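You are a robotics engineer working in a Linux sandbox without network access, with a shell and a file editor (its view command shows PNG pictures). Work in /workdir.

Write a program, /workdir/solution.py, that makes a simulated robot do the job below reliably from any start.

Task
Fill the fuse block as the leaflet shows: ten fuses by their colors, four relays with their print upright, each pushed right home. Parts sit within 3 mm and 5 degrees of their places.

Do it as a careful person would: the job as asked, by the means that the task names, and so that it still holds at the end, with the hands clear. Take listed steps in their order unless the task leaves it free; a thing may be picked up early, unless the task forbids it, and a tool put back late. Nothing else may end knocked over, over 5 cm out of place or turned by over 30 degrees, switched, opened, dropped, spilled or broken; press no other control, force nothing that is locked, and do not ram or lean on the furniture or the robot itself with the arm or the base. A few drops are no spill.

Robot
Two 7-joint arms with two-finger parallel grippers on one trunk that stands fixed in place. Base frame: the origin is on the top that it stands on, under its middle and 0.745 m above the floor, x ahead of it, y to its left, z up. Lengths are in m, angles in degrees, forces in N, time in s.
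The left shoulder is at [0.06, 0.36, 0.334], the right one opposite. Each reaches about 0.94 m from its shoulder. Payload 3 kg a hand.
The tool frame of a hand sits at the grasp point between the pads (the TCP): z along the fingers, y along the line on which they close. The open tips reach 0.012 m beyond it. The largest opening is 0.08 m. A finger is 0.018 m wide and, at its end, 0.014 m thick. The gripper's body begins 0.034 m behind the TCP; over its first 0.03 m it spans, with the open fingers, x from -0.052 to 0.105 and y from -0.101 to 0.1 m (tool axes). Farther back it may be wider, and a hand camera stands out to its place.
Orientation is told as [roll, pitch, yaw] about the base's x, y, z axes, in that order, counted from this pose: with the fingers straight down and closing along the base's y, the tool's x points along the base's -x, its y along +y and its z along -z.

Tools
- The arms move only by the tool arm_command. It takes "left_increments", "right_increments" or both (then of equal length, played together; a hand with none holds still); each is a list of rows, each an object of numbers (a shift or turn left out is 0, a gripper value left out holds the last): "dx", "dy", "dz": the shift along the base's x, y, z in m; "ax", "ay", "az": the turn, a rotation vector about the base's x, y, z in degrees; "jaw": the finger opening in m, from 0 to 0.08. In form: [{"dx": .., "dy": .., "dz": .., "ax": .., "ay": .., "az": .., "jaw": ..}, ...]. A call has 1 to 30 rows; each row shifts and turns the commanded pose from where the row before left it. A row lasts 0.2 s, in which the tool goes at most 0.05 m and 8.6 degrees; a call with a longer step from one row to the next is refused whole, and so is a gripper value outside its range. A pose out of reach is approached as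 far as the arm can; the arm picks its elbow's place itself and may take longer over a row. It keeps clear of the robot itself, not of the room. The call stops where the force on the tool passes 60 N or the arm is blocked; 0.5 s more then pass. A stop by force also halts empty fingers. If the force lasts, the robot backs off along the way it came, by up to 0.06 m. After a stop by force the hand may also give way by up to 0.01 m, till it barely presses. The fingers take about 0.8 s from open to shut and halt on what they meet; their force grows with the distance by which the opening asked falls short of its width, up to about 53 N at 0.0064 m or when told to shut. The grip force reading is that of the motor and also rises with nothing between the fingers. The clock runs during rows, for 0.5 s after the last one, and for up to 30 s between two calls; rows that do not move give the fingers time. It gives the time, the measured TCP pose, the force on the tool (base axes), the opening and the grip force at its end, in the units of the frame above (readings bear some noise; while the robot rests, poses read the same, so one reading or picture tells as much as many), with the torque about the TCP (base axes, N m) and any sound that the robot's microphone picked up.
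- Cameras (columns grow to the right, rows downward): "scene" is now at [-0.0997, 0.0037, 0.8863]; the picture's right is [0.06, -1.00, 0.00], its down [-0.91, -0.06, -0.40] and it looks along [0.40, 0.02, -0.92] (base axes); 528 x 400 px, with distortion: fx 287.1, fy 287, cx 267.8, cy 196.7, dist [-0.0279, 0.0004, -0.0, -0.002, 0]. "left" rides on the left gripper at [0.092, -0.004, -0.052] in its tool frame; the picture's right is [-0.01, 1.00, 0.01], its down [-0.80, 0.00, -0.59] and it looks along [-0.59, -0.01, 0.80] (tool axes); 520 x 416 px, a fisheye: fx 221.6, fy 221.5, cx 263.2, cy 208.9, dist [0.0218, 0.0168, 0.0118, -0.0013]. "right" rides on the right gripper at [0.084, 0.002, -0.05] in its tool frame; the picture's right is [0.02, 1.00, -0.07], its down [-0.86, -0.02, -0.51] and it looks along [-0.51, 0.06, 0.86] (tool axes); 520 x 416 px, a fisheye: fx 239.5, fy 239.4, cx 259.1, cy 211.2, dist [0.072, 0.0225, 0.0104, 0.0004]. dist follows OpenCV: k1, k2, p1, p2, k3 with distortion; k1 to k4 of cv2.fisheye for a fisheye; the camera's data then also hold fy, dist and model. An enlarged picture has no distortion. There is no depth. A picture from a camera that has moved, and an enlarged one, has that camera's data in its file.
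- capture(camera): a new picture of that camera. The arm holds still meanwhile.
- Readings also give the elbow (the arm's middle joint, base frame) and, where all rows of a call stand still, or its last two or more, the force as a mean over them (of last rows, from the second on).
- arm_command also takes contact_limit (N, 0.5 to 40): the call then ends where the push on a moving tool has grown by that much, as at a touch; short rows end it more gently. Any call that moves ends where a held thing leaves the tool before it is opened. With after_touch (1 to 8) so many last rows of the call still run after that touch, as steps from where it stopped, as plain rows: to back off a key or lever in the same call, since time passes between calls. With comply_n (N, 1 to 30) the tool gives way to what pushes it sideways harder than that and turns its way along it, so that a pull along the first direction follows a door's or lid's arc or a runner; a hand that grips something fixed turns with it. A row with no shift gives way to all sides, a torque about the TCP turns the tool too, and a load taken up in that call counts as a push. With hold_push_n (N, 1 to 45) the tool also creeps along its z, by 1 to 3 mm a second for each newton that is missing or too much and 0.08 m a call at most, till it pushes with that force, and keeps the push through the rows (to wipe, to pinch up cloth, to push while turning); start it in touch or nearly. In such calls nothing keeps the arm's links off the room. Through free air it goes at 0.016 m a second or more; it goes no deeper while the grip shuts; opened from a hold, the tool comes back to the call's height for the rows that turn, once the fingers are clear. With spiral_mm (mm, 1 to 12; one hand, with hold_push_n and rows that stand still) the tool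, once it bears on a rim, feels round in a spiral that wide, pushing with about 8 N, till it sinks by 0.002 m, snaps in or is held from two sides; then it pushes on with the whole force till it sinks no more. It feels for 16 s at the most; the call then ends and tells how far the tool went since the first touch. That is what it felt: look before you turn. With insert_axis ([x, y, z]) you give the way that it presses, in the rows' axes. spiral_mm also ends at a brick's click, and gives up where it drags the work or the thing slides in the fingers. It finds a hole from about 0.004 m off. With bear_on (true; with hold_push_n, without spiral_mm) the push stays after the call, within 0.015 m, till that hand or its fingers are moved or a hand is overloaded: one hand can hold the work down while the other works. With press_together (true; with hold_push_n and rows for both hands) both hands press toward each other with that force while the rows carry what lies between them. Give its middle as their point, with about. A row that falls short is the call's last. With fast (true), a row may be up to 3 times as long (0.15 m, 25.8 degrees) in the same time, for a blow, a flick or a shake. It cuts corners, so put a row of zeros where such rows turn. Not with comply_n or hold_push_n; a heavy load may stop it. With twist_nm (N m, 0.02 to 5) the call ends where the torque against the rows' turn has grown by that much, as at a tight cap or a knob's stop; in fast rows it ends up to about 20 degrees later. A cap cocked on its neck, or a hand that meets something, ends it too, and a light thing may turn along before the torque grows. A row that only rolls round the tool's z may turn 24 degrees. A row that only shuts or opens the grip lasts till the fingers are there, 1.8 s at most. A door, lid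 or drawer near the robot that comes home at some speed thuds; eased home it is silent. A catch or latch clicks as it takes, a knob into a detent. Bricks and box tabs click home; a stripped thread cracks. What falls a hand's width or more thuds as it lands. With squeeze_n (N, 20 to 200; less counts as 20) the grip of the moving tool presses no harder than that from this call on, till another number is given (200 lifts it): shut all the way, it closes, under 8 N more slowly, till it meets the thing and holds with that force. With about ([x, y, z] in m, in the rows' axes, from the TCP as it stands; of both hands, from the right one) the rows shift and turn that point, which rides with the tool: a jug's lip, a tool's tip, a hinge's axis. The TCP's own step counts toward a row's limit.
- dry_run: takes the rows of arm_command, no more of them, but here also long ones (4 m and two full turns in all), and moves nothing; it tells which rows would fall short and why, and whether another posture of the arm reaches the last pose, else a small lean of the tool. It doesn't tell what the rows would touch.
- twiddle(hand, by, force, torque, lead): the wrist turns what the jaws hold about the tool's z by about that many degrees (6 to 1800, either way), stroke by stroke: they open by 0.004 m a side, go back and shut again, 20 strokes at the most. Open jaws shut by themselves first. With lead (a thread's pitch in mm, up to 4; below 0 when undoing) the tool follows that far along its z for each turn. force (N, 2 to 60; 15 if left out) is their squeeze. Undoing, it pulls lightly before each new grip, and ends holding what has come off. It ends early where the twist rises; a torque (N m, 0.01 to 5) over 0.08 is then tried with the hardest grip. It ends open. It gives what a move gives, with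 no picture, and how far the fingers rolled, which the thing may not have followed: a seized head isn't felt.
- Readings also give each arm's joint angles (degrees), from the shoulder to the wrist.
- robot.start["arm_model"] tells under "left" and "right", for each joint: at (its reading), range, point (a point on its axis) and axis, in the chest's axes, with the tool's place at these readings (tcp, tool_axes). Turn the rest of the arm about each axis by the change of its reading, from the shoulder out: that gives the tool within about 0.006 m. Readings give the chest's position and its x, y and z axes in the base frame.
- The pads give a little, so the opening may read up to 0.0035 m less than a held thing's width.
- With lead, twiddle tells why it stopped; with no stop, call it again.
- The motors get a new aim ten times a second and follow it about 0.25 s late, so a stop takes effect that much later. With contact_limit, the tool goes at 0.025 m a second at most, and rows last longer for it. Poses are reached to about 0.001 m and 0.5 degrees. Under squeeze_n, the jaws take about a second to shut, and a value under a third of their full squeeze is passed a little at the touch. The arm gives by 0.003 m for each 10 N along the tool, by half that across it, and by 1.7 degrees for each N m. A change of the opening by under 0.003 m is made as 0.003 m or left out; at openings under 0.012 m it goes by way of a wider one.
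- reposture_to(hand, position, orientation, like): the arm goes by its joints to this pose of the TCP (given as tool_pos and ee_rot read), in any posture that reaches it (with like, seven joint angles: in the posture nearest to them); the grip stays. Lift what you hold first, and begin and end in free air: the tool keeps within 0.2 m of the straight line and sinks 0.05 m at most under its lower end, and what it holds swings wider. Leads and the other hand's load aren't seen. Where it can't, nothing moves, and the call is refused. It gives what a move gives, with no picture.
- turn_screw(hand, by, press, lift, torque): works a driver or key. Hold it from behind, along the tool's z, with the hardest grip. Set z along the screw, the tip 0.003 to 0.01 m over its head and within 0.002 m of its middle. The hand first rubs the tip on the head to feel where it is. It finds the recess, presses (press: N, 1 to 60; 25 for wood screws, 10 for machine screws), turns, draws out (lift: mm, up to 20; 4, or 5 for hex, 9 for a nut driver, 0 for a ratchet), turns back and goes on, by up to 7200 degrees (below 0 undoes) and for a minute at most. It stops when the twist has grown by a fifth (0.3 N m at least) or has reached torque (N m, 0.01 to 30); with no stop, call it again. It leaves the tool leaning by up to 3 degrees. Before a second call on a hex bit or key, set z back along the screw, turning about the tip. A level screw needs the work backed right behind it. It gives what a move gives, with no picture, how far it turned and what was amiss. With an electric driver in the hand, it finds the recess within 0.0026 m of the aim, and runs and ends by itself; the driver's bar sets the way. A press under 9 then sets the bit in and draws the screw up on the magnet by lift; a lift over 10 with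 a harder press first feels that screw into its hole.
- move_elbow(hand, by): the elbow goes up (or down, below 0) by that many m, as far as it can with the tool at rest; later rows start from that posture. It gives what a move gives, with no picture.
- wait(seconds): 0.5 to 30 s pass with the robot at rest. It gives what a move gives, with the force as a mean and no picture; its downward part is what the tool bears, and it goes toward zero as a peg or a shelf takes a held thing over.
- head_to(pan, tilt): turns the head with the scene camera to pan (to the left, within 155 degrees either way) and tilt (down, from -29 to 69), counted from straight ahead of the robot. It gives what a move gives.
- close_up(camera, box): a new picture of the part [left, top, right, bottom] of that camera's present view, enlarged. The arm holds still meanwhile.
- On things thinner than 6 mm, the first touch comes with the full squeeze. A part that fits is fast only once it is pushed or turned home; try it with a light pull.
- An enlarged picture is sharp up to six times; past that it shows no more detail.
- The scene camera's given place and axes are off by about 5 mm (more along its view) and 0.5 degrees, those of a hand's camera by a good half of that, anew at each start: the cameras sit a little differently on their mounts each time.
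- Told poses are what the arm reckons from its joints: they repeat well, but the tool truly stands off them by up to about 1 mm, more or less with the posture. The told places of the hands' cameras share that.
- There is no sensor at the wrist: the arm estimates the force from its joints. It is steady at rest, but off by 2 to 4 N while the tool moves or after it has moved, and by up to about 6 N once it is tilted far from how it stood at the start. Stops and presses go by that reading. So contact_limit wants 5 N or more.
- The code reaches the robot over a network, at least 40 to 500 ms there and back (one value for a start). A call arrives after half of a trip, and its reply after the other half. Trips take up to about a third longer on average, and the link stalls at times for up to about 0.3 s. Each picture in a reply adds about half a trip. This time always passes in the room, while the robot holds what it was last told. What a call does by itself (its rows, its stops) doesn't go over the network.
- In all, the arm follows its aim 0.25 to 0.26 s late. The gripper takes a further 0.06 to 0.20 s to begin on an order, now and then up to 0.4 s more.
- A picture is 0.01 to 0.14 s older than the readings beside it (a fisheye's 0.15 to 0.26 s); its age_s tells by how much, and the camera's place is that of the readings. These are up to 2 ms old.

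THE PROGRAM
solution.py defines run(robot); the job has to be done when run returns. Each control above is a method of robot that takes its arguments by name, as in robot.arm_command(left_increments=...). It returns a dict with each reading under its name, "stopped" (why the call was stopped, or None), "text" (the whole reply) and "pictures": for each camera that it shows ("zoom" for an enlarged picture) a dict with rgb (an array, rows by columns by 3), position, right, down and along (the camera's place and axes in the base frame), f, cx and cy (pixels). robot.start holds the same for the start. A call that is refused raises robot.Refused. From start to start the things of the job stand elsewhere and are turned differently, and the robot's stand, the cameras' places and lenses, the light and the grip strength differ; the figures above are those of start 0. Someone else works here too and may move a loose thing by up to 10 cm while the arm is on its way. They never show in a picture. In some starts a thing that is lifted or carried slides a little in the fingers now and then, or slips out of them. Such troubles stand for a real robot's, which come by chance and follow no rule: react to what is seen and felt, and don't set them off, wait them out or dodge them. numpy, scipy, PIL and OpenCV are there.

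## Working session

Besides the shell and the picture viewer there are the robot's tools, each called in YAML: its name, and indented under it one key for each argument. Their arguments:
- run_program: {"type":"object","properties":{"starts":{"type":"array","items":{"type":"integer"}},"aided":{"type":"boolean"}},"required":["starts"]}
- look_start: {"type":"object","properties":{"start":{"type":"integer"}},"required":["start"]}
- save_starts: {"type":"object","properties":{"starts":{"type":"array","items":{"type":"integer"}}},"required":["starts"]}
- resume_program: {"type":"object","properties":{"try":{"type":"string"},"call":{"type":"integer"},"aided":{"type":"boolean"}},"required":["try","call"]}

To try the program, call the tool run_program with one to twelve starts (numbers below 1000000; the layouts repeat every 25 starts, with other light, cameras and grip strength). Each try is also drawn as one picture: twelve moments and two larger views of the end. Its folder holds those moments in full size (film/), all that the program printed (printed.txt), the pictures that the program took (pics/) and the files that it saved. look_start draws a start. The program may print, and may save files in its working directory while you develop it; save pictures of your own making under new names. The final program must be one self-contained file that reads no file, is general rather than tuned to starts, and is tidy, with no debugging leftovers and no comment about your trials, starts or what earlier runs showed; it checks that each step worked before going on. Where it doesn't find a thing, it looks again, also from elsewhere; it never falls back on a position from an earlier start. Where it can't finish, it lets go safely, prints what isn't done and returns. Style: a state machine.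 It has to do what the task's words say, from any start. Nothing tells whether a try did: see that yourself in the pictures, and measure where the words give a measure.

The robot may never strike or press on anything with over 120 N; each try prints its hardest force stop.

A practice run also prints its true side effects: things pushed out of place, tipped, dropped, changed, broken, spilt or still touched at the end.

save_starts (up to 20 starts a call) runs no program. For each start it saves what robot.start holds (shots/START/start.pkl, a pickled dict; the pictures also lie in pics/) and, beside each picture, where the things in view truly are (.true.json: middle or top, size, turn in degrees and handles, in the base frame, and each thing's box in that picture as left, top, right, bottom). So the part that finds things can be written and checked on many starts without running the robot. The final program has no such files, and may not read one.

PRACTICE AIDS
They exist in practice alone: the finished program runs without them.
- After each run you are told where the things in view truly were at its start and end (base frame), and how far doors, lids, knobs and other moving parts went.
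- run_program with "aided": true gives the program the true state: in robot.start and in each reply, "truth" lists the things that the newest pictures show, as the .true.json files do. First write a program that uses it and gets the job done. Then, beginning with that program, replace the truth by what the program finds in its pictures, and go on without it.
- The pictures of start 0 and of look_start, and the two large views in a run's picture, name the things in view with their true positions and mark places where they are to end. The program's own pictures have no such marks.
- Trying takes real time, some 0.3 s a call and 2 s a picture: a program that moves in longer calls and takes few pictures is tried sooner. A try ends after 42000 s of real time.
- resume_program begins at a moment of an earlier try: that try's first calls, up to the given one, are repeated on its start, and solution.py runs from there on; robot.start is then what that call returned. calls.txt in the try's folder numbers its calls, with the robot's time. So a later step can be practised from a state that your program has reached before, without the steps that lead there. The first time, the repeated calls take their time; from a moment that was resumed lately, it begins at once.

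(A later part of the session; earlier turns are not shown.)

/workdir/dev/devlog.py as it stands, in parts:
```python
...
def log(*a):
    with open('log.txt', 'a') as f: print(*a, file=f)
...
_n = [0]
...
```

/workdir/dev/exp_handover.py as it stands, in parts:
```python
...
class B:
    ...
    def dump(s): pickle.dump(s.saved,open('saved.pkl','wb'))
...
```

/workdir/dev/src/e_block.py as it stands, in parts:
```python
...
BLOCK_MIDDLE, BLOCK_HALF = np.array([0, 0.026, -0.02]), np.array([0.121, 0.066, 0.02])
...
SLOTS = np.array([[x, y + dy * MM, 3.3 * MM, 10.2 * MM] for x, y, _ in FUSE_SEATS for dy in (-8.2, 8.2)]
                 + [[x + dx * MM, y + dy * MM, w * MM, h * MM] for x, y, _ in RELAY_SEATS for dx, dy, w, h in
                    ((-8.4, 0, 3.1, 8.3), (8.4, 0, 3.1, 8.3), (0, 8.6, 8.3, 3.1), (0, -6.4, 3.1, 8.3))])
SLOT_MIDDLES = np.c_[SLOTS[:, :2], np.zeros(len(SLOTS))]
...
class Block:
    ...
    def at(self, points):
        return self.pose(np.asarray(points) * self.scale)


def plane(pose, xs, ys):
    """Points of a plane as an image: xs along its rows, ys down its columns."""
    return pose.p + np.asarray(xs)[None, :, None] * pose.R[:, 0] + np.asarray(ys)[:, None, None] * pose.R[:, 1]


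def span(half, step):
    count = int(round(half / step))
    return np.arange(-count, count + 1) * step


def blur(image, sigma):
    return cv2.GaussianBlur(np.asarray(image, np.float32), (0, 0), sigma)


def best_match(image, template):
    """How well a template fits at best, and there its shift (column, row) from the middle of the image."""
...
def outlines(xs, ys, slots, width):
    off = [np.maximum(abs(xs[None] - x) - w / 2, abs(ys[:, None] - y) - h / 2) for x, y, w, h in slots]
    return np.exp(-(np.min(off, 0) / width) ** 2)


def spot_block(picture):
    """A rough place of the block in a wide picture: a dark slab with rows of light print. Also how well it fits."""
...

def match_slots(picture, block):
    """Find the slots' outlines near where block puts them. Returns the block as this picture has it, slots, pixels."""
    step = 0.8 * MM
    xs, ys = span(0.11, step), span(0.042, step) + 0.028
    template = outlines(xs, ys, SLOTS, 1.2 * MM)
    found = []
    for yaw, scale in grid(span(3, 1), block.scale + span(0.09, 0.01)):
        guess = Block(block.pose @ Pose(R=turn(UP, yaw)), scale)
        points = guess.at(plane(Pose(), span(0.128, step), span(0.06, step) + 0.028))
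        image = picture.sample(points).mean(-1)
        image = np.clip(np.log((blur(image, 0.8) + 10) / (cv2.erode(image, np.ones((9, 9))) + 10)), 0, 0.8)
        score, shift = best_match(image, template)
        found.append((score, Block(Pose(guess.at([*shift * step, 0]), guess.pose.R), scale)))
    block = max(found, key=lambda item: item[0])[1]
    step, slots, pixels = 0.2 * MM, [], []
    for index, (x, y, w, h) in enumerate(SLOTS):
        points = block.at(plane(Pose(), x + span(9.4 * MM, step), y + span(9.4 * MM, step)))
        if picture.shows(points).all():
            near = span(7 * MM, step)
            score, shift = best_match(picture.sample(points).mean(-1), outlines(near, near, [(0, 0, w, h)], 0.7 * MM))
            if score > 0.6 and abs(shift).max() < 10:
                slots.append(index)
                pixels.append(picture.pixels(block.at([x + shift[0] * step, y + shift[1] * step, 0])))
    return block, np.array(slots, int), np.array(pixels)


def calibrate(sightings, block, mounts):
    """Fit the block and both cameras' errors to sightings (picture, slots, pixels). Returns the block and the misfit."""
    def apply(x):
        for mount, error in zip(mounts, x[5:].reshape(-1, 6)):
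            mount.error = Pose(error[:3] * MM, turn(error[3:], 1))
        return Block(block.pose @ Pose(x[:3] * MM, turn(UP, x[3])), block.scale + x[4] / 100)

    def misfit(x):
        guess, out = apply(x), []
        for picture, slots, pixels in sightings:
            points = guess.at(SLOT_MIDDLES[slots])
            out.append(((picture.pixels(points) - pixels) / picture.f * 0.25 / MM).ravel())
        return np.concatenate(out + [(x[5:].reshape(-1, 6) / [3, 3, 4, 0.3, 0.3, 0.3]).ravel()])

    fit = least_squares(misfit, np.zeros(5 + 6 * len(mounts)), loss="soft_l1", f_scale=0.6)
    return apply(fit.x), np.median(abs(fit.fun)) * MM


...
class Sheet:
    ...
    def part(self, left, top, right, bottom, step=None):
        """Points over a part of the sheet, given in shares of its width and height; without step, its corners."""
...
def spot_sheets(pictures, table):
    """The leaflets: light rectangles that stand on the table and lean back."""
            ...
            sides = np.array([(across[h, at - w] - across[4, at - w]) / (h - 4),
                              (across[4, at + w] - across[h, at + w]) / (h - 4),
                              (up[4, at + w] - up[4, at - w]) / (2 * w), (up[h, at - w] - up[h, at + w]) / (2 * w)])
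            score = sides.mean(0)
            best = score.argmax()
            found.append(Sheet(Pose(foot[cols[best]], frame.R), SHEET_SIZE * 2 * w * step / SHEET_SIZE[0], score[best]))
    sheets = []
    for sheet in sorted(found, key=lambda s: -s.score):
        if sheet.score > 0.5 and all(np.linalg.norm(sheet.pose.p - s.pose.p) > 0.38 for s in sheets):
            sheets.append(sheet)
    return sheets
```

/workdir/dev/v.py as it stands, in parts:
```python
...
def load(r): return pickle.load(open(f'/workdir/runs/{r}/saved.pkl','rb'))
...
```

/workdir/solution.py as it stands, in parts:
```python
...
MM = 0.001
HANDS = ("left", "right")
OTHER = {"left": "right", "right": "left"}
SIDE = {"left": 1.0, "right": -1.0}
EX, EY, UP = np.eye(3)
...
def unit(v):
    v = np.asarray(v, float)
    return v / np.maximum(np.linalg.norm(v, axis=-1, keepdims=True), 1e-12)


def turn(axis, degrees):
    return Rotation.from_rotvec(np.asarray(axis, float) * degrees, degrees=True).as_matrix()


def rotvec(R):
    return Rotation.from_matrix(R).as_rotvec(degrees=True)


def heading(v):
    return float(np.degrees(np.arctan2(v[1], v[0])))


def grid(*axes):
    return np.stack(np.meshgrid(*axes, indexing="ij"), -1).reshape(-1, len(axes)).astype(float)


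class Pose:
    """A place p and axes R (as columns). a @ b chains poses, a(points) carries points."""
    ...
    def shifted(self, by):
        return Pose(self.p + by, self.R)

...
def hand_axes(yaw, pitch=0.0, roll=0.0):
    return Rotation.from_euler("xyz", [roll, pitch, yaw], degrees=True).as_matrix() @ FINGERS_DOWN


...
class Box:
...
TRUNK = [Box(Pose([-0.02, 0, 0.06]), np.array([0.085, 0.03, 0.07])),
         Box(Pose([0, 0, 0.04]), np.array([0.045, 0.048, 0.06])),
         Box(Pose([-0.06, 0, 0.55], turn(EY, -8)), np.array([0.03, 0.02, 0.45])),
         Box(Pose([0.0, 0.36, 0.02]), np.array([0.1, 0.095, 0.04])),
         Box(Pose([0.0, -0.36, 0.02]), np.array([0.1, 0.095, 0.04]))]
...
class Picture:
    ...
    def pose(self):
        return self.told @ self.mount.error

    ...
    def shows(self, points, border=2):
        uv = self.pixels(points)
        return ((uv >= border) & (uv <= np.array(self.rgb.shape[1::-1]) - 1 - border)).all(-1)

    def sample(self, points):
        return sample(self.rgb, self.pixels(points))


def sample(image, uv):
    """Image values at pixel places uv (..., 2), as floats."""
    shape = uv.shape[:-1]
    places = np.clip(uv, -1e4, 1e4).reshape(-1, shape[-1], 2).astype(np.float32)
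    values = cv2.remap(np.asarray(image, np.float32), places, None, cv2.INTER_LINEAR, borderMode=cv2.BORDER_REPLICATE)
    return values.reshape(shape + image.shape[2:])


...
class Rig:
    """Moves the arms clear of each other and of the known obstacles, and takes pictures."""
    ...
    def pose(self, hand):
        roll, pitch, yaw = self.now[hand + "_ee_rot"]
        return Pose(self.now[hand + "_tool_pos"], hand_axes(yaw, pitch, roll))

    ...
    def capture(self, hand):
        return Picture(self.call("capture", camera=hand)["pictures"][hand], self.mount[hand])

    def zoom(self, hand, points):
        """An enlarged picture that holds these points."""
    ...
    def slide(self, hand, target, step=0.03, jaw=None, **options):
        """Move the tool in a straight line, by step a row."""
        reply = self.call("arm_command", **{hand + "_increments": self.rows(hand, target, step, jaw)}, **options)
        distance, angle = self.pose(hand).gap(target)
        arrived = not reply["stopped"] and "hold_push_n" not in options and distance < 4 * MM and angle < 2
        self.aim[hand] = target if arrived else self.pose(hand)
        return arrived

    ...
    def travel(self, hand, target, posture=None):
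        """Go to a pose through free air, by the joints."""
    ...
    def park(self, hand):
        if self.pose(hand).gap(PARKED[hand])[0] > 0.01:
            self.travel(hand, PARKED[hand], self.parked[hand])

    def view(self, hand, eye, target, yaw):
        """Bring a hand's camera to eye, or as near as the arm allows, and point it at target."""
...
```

View /workdir/dev/t.png

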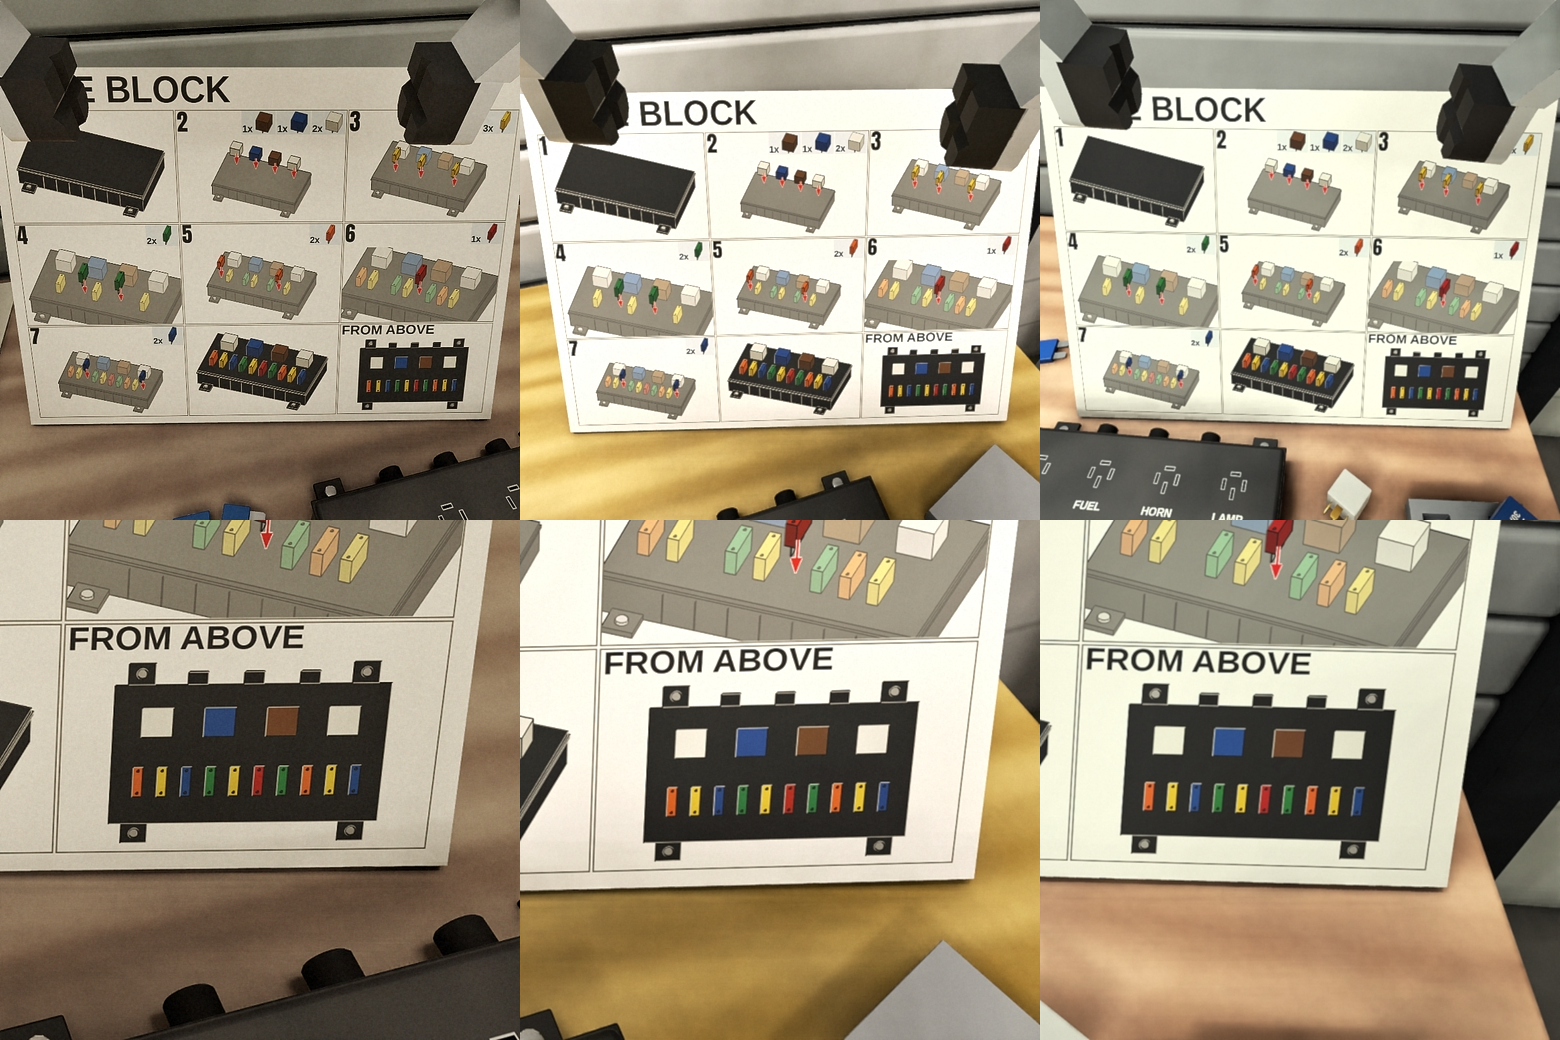

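```bash
cd /workdir/dev; python3 - <<'E'
import re
s=open('src/e_block.py').read()
a=s.index('def match_slots'); b=s.index('def calibrate')
s=s[:a]+'''def match_slots(picture, block, reach=0.018):
    """Find the slots' outlines within reach of where block puts them. Returns the block as seen, slots, pixels."""
    step = 0.8 * MM
    template = outlines(span(0.11, step), span(0.042, step) + 0.028, SLOTS, 1.2 * MM)
    found = []
    for yaw, scale in grid(span(4, 1), block.scale + span(0.1, 0.0125)):
        guess = Block(block.pose @ Pose(R=turn(UP, yaw)), scale)
        points = guess.at(plane(Pose(), span(0.11 + reach, step), span(0.042 + reach, step) + 0.028))
        image = picture.sample(points).mean(-1)
        image = np.clip(np.log((blur(image, 0.8) + 10) / (cv2.erode(image, np.ones((9, 9))) + 10)), 0, 0.6)
        score, shift = best_match(image, template)
        found.append((score, Block(Pose(guess.at([*shift * step, 0]), guess.pose.R), scale)))
    block = max(found, key=lambda item: item[0])[1]
    step, slots, pixels = 0.2 * MM, [], []
    near, wide = span(7 * MM, step), span(9.4 * MM, step)
    for index, (x, y, w, h) in enumerate(SLOTS):
        points = block.at(plane(Pose(), x + wide, y + wide))
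        if picture.shows(points).all():
            rim = outlines(near, near, [(0, 0, w, h)], 0.7 * MM)
            shining = np.maximum(rim, (abs(near[None]) < w / 2) & (abs(near[:, None]) < h / 2))
            image = picture.sample(points).mean(-1)
            score, shift = max(best_match(image, rim), best_match(image, shining), key=lambda item: item[0])
            if score > 0.6 and abs(shift).max() < 10:
                slots.append(index)
                pixels.append(picture.pixels(block.at([x + shift[0] * step, y + shift[1] * step, 0])))
    return block, np.array(slots, int), np.array(pixels)


'''+s[b:]
s=s.replace("sheet.score > 0.5 and","sheet.score > 0.65 and")
open('src/e_block.py','w').write(s)
E
cat > x_survey.py <<'E'
def wall(x): return Box(Pose([x+0.5,0,0.5]),np.array([0.5,2,1]))
def run(robot):
    rig=Rig(robot)
    pickle.dump(robot.start,open('start.pkl','wb'))
    truth={}
    for h in HANDS:
        p=rig.pose(h); p=p.shifted(UP*(0.38-p.p[2])); rig.slide(h,p); rig.slide(h,p.shifted(EX*min(0,0.44-p.p[0])))
    rig.obstacles+=[wall(0.56),Box(Pose([0.85,0,0.14]),np.array([0.37,1.5,0.16]))]
    rig.floor=0.2
    ahead=[]
    for h in HANDS:
        rig.park(OTHER[h])
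        rig.travel(h,Pose([0.4,SIDE[h]*0.2,0.42],hand_axes(0,-25))); ahead.append(rig.capture(h))
    sheets=spot_sheets(ahead,-0.005); log('SHEETS',[(s.pose.p.round(3).tolist(),round(s.score,2)) for s in sheets])
    rig.obstacles=TRUNK+[s.box for s in sheets]+[wall(min(s.pose.p[0] for s in sheets)+0.16)]; rig.floor=0.1
    eye=np.array([0.38,min(s.pose.p[1] for s in sheets)-0.05,0.45]); rig.view('right',eye,eye-UP,0)
    sc,block=spot_block(rig.capture('right'))
    pic=rig.zoom('right',block.at(BLOCK_MIDDLE*[1,1,0]+grid((-0.19,0.19),(-0.13,0.13),[0]))); block,sl,px=match_slots(pic,block,0.07); log('BLOCK',sc,len(sl))
    seen=[]; marks={'survey':[],'leaf':[],'cal':[],'look':{}}
    def note():
        for t in pickle.load(open('p%04d.pkl'%_n[0],'rb'))['truth'] or []: truth[(t['name'],tuple(np.round(t.get('middle',t.get('top')),3)))]=t
    for h in ('right','left'):
        c=block.at([0,0.028,0])
        for yaw,tilt in ((-50,25),(10,5),(80,25),(150,15)):
            yaw*=-SIDE[h]
            try: rig.view(h,c+turn(UP,yaw)@turn(EY,-tilt)@UP*0.23,c,yaw)
            except Trouble as e: log('TROUBLE',e); continue
            pic=rig.zoom(h,block.at(SLOT_MIDDLES*1.15)); marks['cal'].append(_n[0]); _,sl,px=match_slots(pic,block); log('SLOTS',len(sl))
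            if len(sl)>=20: seen.append((pic,sl,px))
        block,mis=calibrate(seen,block,list(rig.mount.values())); log('CAL',block.pose.p,block.scale,mis,[(m.error.p.round(4),rotvec(m.error.R).round(2)) for m in rig.mount.values()])
        for k,dy in enumerate(np.arange(-0.39,0.53,0.13)):
            y=block.pose.p[1]+dy
            if (y<-0.05)!=(h=='right'): continue
            x=(0.42,0.27)[k%2]
            try: rig.view(h,np.array([x,np.clip(y,block.pose.p[1]-0.3,0.5),0.45]),np.array([max(x,0.36),y,0]),0)
            except Trouble as e: log('TROUBLE',e); continue
            rig.capture(h); marks['survey'].append(_n[0]); note()
            for x in (0.2,0.43): rig.zoom(h,np.array([x,y,0])+0.2*np.array([0.8*EX,-0.8*EX,EY,-EY])); marks['survey'].append(_n[0])
        s=min(sheets,key=lambda s:s.pose.p[1])
        if (s.pose.p[1]<0)==(h=='right'):
            c=s.part(0,0,1,1).mean(0); rig.view(h,c+0.36*unit(s.pose.R[:,2]+0.3*UP),s.part(0,0,1,0.4).mean(0),heading(s.pose.R[:,0])+90)
            rig.zoom(h,s.part(-.03,0,1.03,1)); marks['leaf'].append(_n[0]); rig.zoom(h,s.part(.62,.66,1.03,1.03)); marks['leaf'].append(_n[0])
        rig.park(h)
    log(list(truth.values())[:2])
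    parts=[t for t in truth.values() if t['name'].split()[-1] in ('fuse','relay') or t['name'].split()[0] in ('fuse','relay') and t['name'].split()[-1] not in ('block','rack','holder')]
    log('PARTS',[t['name'] for t in parts])
    for h in ('right','left'):
        for i,t in enumerate(parts):
            c=np.array(t.get('middle',t.get('top')))
            if (c[1]<-0.0)!=(h=='right'): continue
            yaw=heading(c-rig.chain[h].point[0]); ns=[]
            for az,tilt in ((0,0),(100,32),(-140,32)):
                try: rig.view(h,c+turn(UP,yaw+az)@turn(EY,tilt)@UP*0.22,c,yaw)
                except Trouble as e: log('TROUBLE',e); continue
                rig.zoom(h,c+0.075*np.array([EX,-EX,EY,-EY])); ns.append(_n[0])
            marks['look'][i]=ns
        rig.park(h)
    pickle.dump(dict(marks=marks,parts=parts,truth=list(truth.values()),block=(block.pose.p,block.pose.R,block.scale),sheets=[(s.pose.p,s.pose.R,s.size,s.score) for s in sheets]),open('world.pkl','wb'))
    rig.capture('left')
E
cat src/*.py devlog.py x_survey.py > ../solution.py; head -c 900 ../shots/0/pics/000_scene.true.json
```

```text
{"time_s": 0.0, "things": [{"name": "maxi fuse", "centre": [0.182, 0.205, 0.0], "size": [0.029, 0.009, 0.034], "yaw": 93.0, "tilt": 90, "foot_top_z": [-0.005, 0.004], "box": [206, 219, 215, 230]}, {"name": "maxi fuse", "centre": [0.22, 0.262, 0.0], "size": [0.029, 0.009, 0.034], "yaw": 90.0, "tilt": 90, "foot_top_z": [-0.005, 0.004], "box": [190, 206, 200, 217]}, {"name": "maxi fuse", "centre": [0.142, 0.126, 0.0], "size": [0.029, 0.009, 0.034], "yaw": -161.0, "tilt": 90, "foot_top_z": [-0.005, 0.004], "box": [226, 232, 239, 243]}, {"name": "maxi fuse", "centre": [0.299, 0.153, 0.018], "size": [0.029, 0.009, 0.034], "yaw": 7.0, "tilt": 0, "foot_top_z": [0.001, 0.035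], "box": [228, 184, 231, 194]}, {"name": "maxi fuse", "centre": [0.205, 0.061, 0.0], "size": [0.029, 0.009, 0.034], "yaw": -72.0, "tilt": 90, "foot_top_z": [-0.005, 0.004], "box": [251, 214, 261, 226]}, {"name": "maxi fuse", 
```

```bash
cd /workdir/dev; python3 -c "
import json,pickle
t=json.load(open('../shots/0/pics/000_scene.true.json'))
print([x['name'] for x in t['things']])
for x in t['things'][10:]: print(x)
"; sed -i "s/t.get('middle',t.get('top'))/t['centre']/g; s/^    parts=\[t for t.*/    parts=[t for t in truth.values() if t['name'].split()[-1] in ('fuse','relay')]/" x_survey.py; python3 -c "
import pickle;r=pickle.load(open('/workdir/runs/011_start1/p0021.pkl','rb'));print(type(r['truth']), str(r['truth'])[:300])"
```

```text
['maxi fuse', 'maxi fuse', 'maxi fuse', 'maxi fuse', 'maxi fuse', 'maxi fuse', 'maxi fuse', 'maxi fuse', 'maxi fuse', 'maxi fuse', 'cube relay', 'cube relay', 'cube relay', 'cube relay', 'leaflet', 'outlet nut']
{'name': 'cube relay', 'centre': [0.274, -0.216, 0.009], 'size': [0.028, 0.028, 0.037], 'yaw': 150.0, 'tilt': 90, 'foot_top_z': [-0.005, 0.023], 'box': [336, 197, 347, 210]}
{'name': 'cube relay', 'centre': [0.27, -0.334, 0.021], 'size': [0.028, 0.028, 0.037], 'yaw': 81.0, 'tilt': 0, 'foot_top_z': [0.002, 0.04], 'box': [372, 200, 384, 212]}
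{'name': 'cube relay', 'centre': [0.463, -0.249, 0.009], 'size': [0.028, 0.028, 0.037], 'yaw': -156.0, 'tilt': 90, 'foot_top_z': [-0.005, 0.023], 'box': [341, 149, 353, 161]}
{'name': 'cube relay', 'centre': [0.385, -0.251, 0.009], 'size': [0.028, 0.028, 0.037], 'yaw': 160.0, 'tilt': 90, 'foot_top_z': [-0.005, 0.023], 'box': [344, 168, 356, 180]}
{'name': 'leaflet', 'centre': [0.535, 0.082, 0.132], 'size': [0.434, 0.199, 0.274], 'yaw': -95.0, 'tilt': 0, 'foot_top_z': [-0.005, 0.269], 'box': [187, 60, 331, 167]}
{'name': 'outlet nut', 'centre': [0.364, 0.338, 0.001], 'size': [0.017, 0.017, 0.011], 'yaw': -105.0, 'tilt': 0, 'foot_top_z': [-0.005, 0.007], 'box': [178, 169, 183, 175]}
<class 'list'> [{'name': 'maxi fuse', 'centre': [0.222, -0.238, -0.006], 'size': [0.028, 0.008, 0.032], 'yaw': -30.0, 'tilt': 90, 'foot_top_z': [-0.01, -0.001]}, {'name': 'maxi fuse', 'centre': [0.289, -0.11, -0.006], 'size': [0.028, 0.008, 0.032], 'yaw': 177.0, 'tilt': 90, 'foot_top_z': [-0.01, -0.001]}, {'name':
```

```bash
cd /workdir/dev; cat src/*.py devlog.py x_survey.py > ../solution.py; df -h /workdir | tail -1
```

```text
/dev/vda        252G  1.8G   80G   3% /
```

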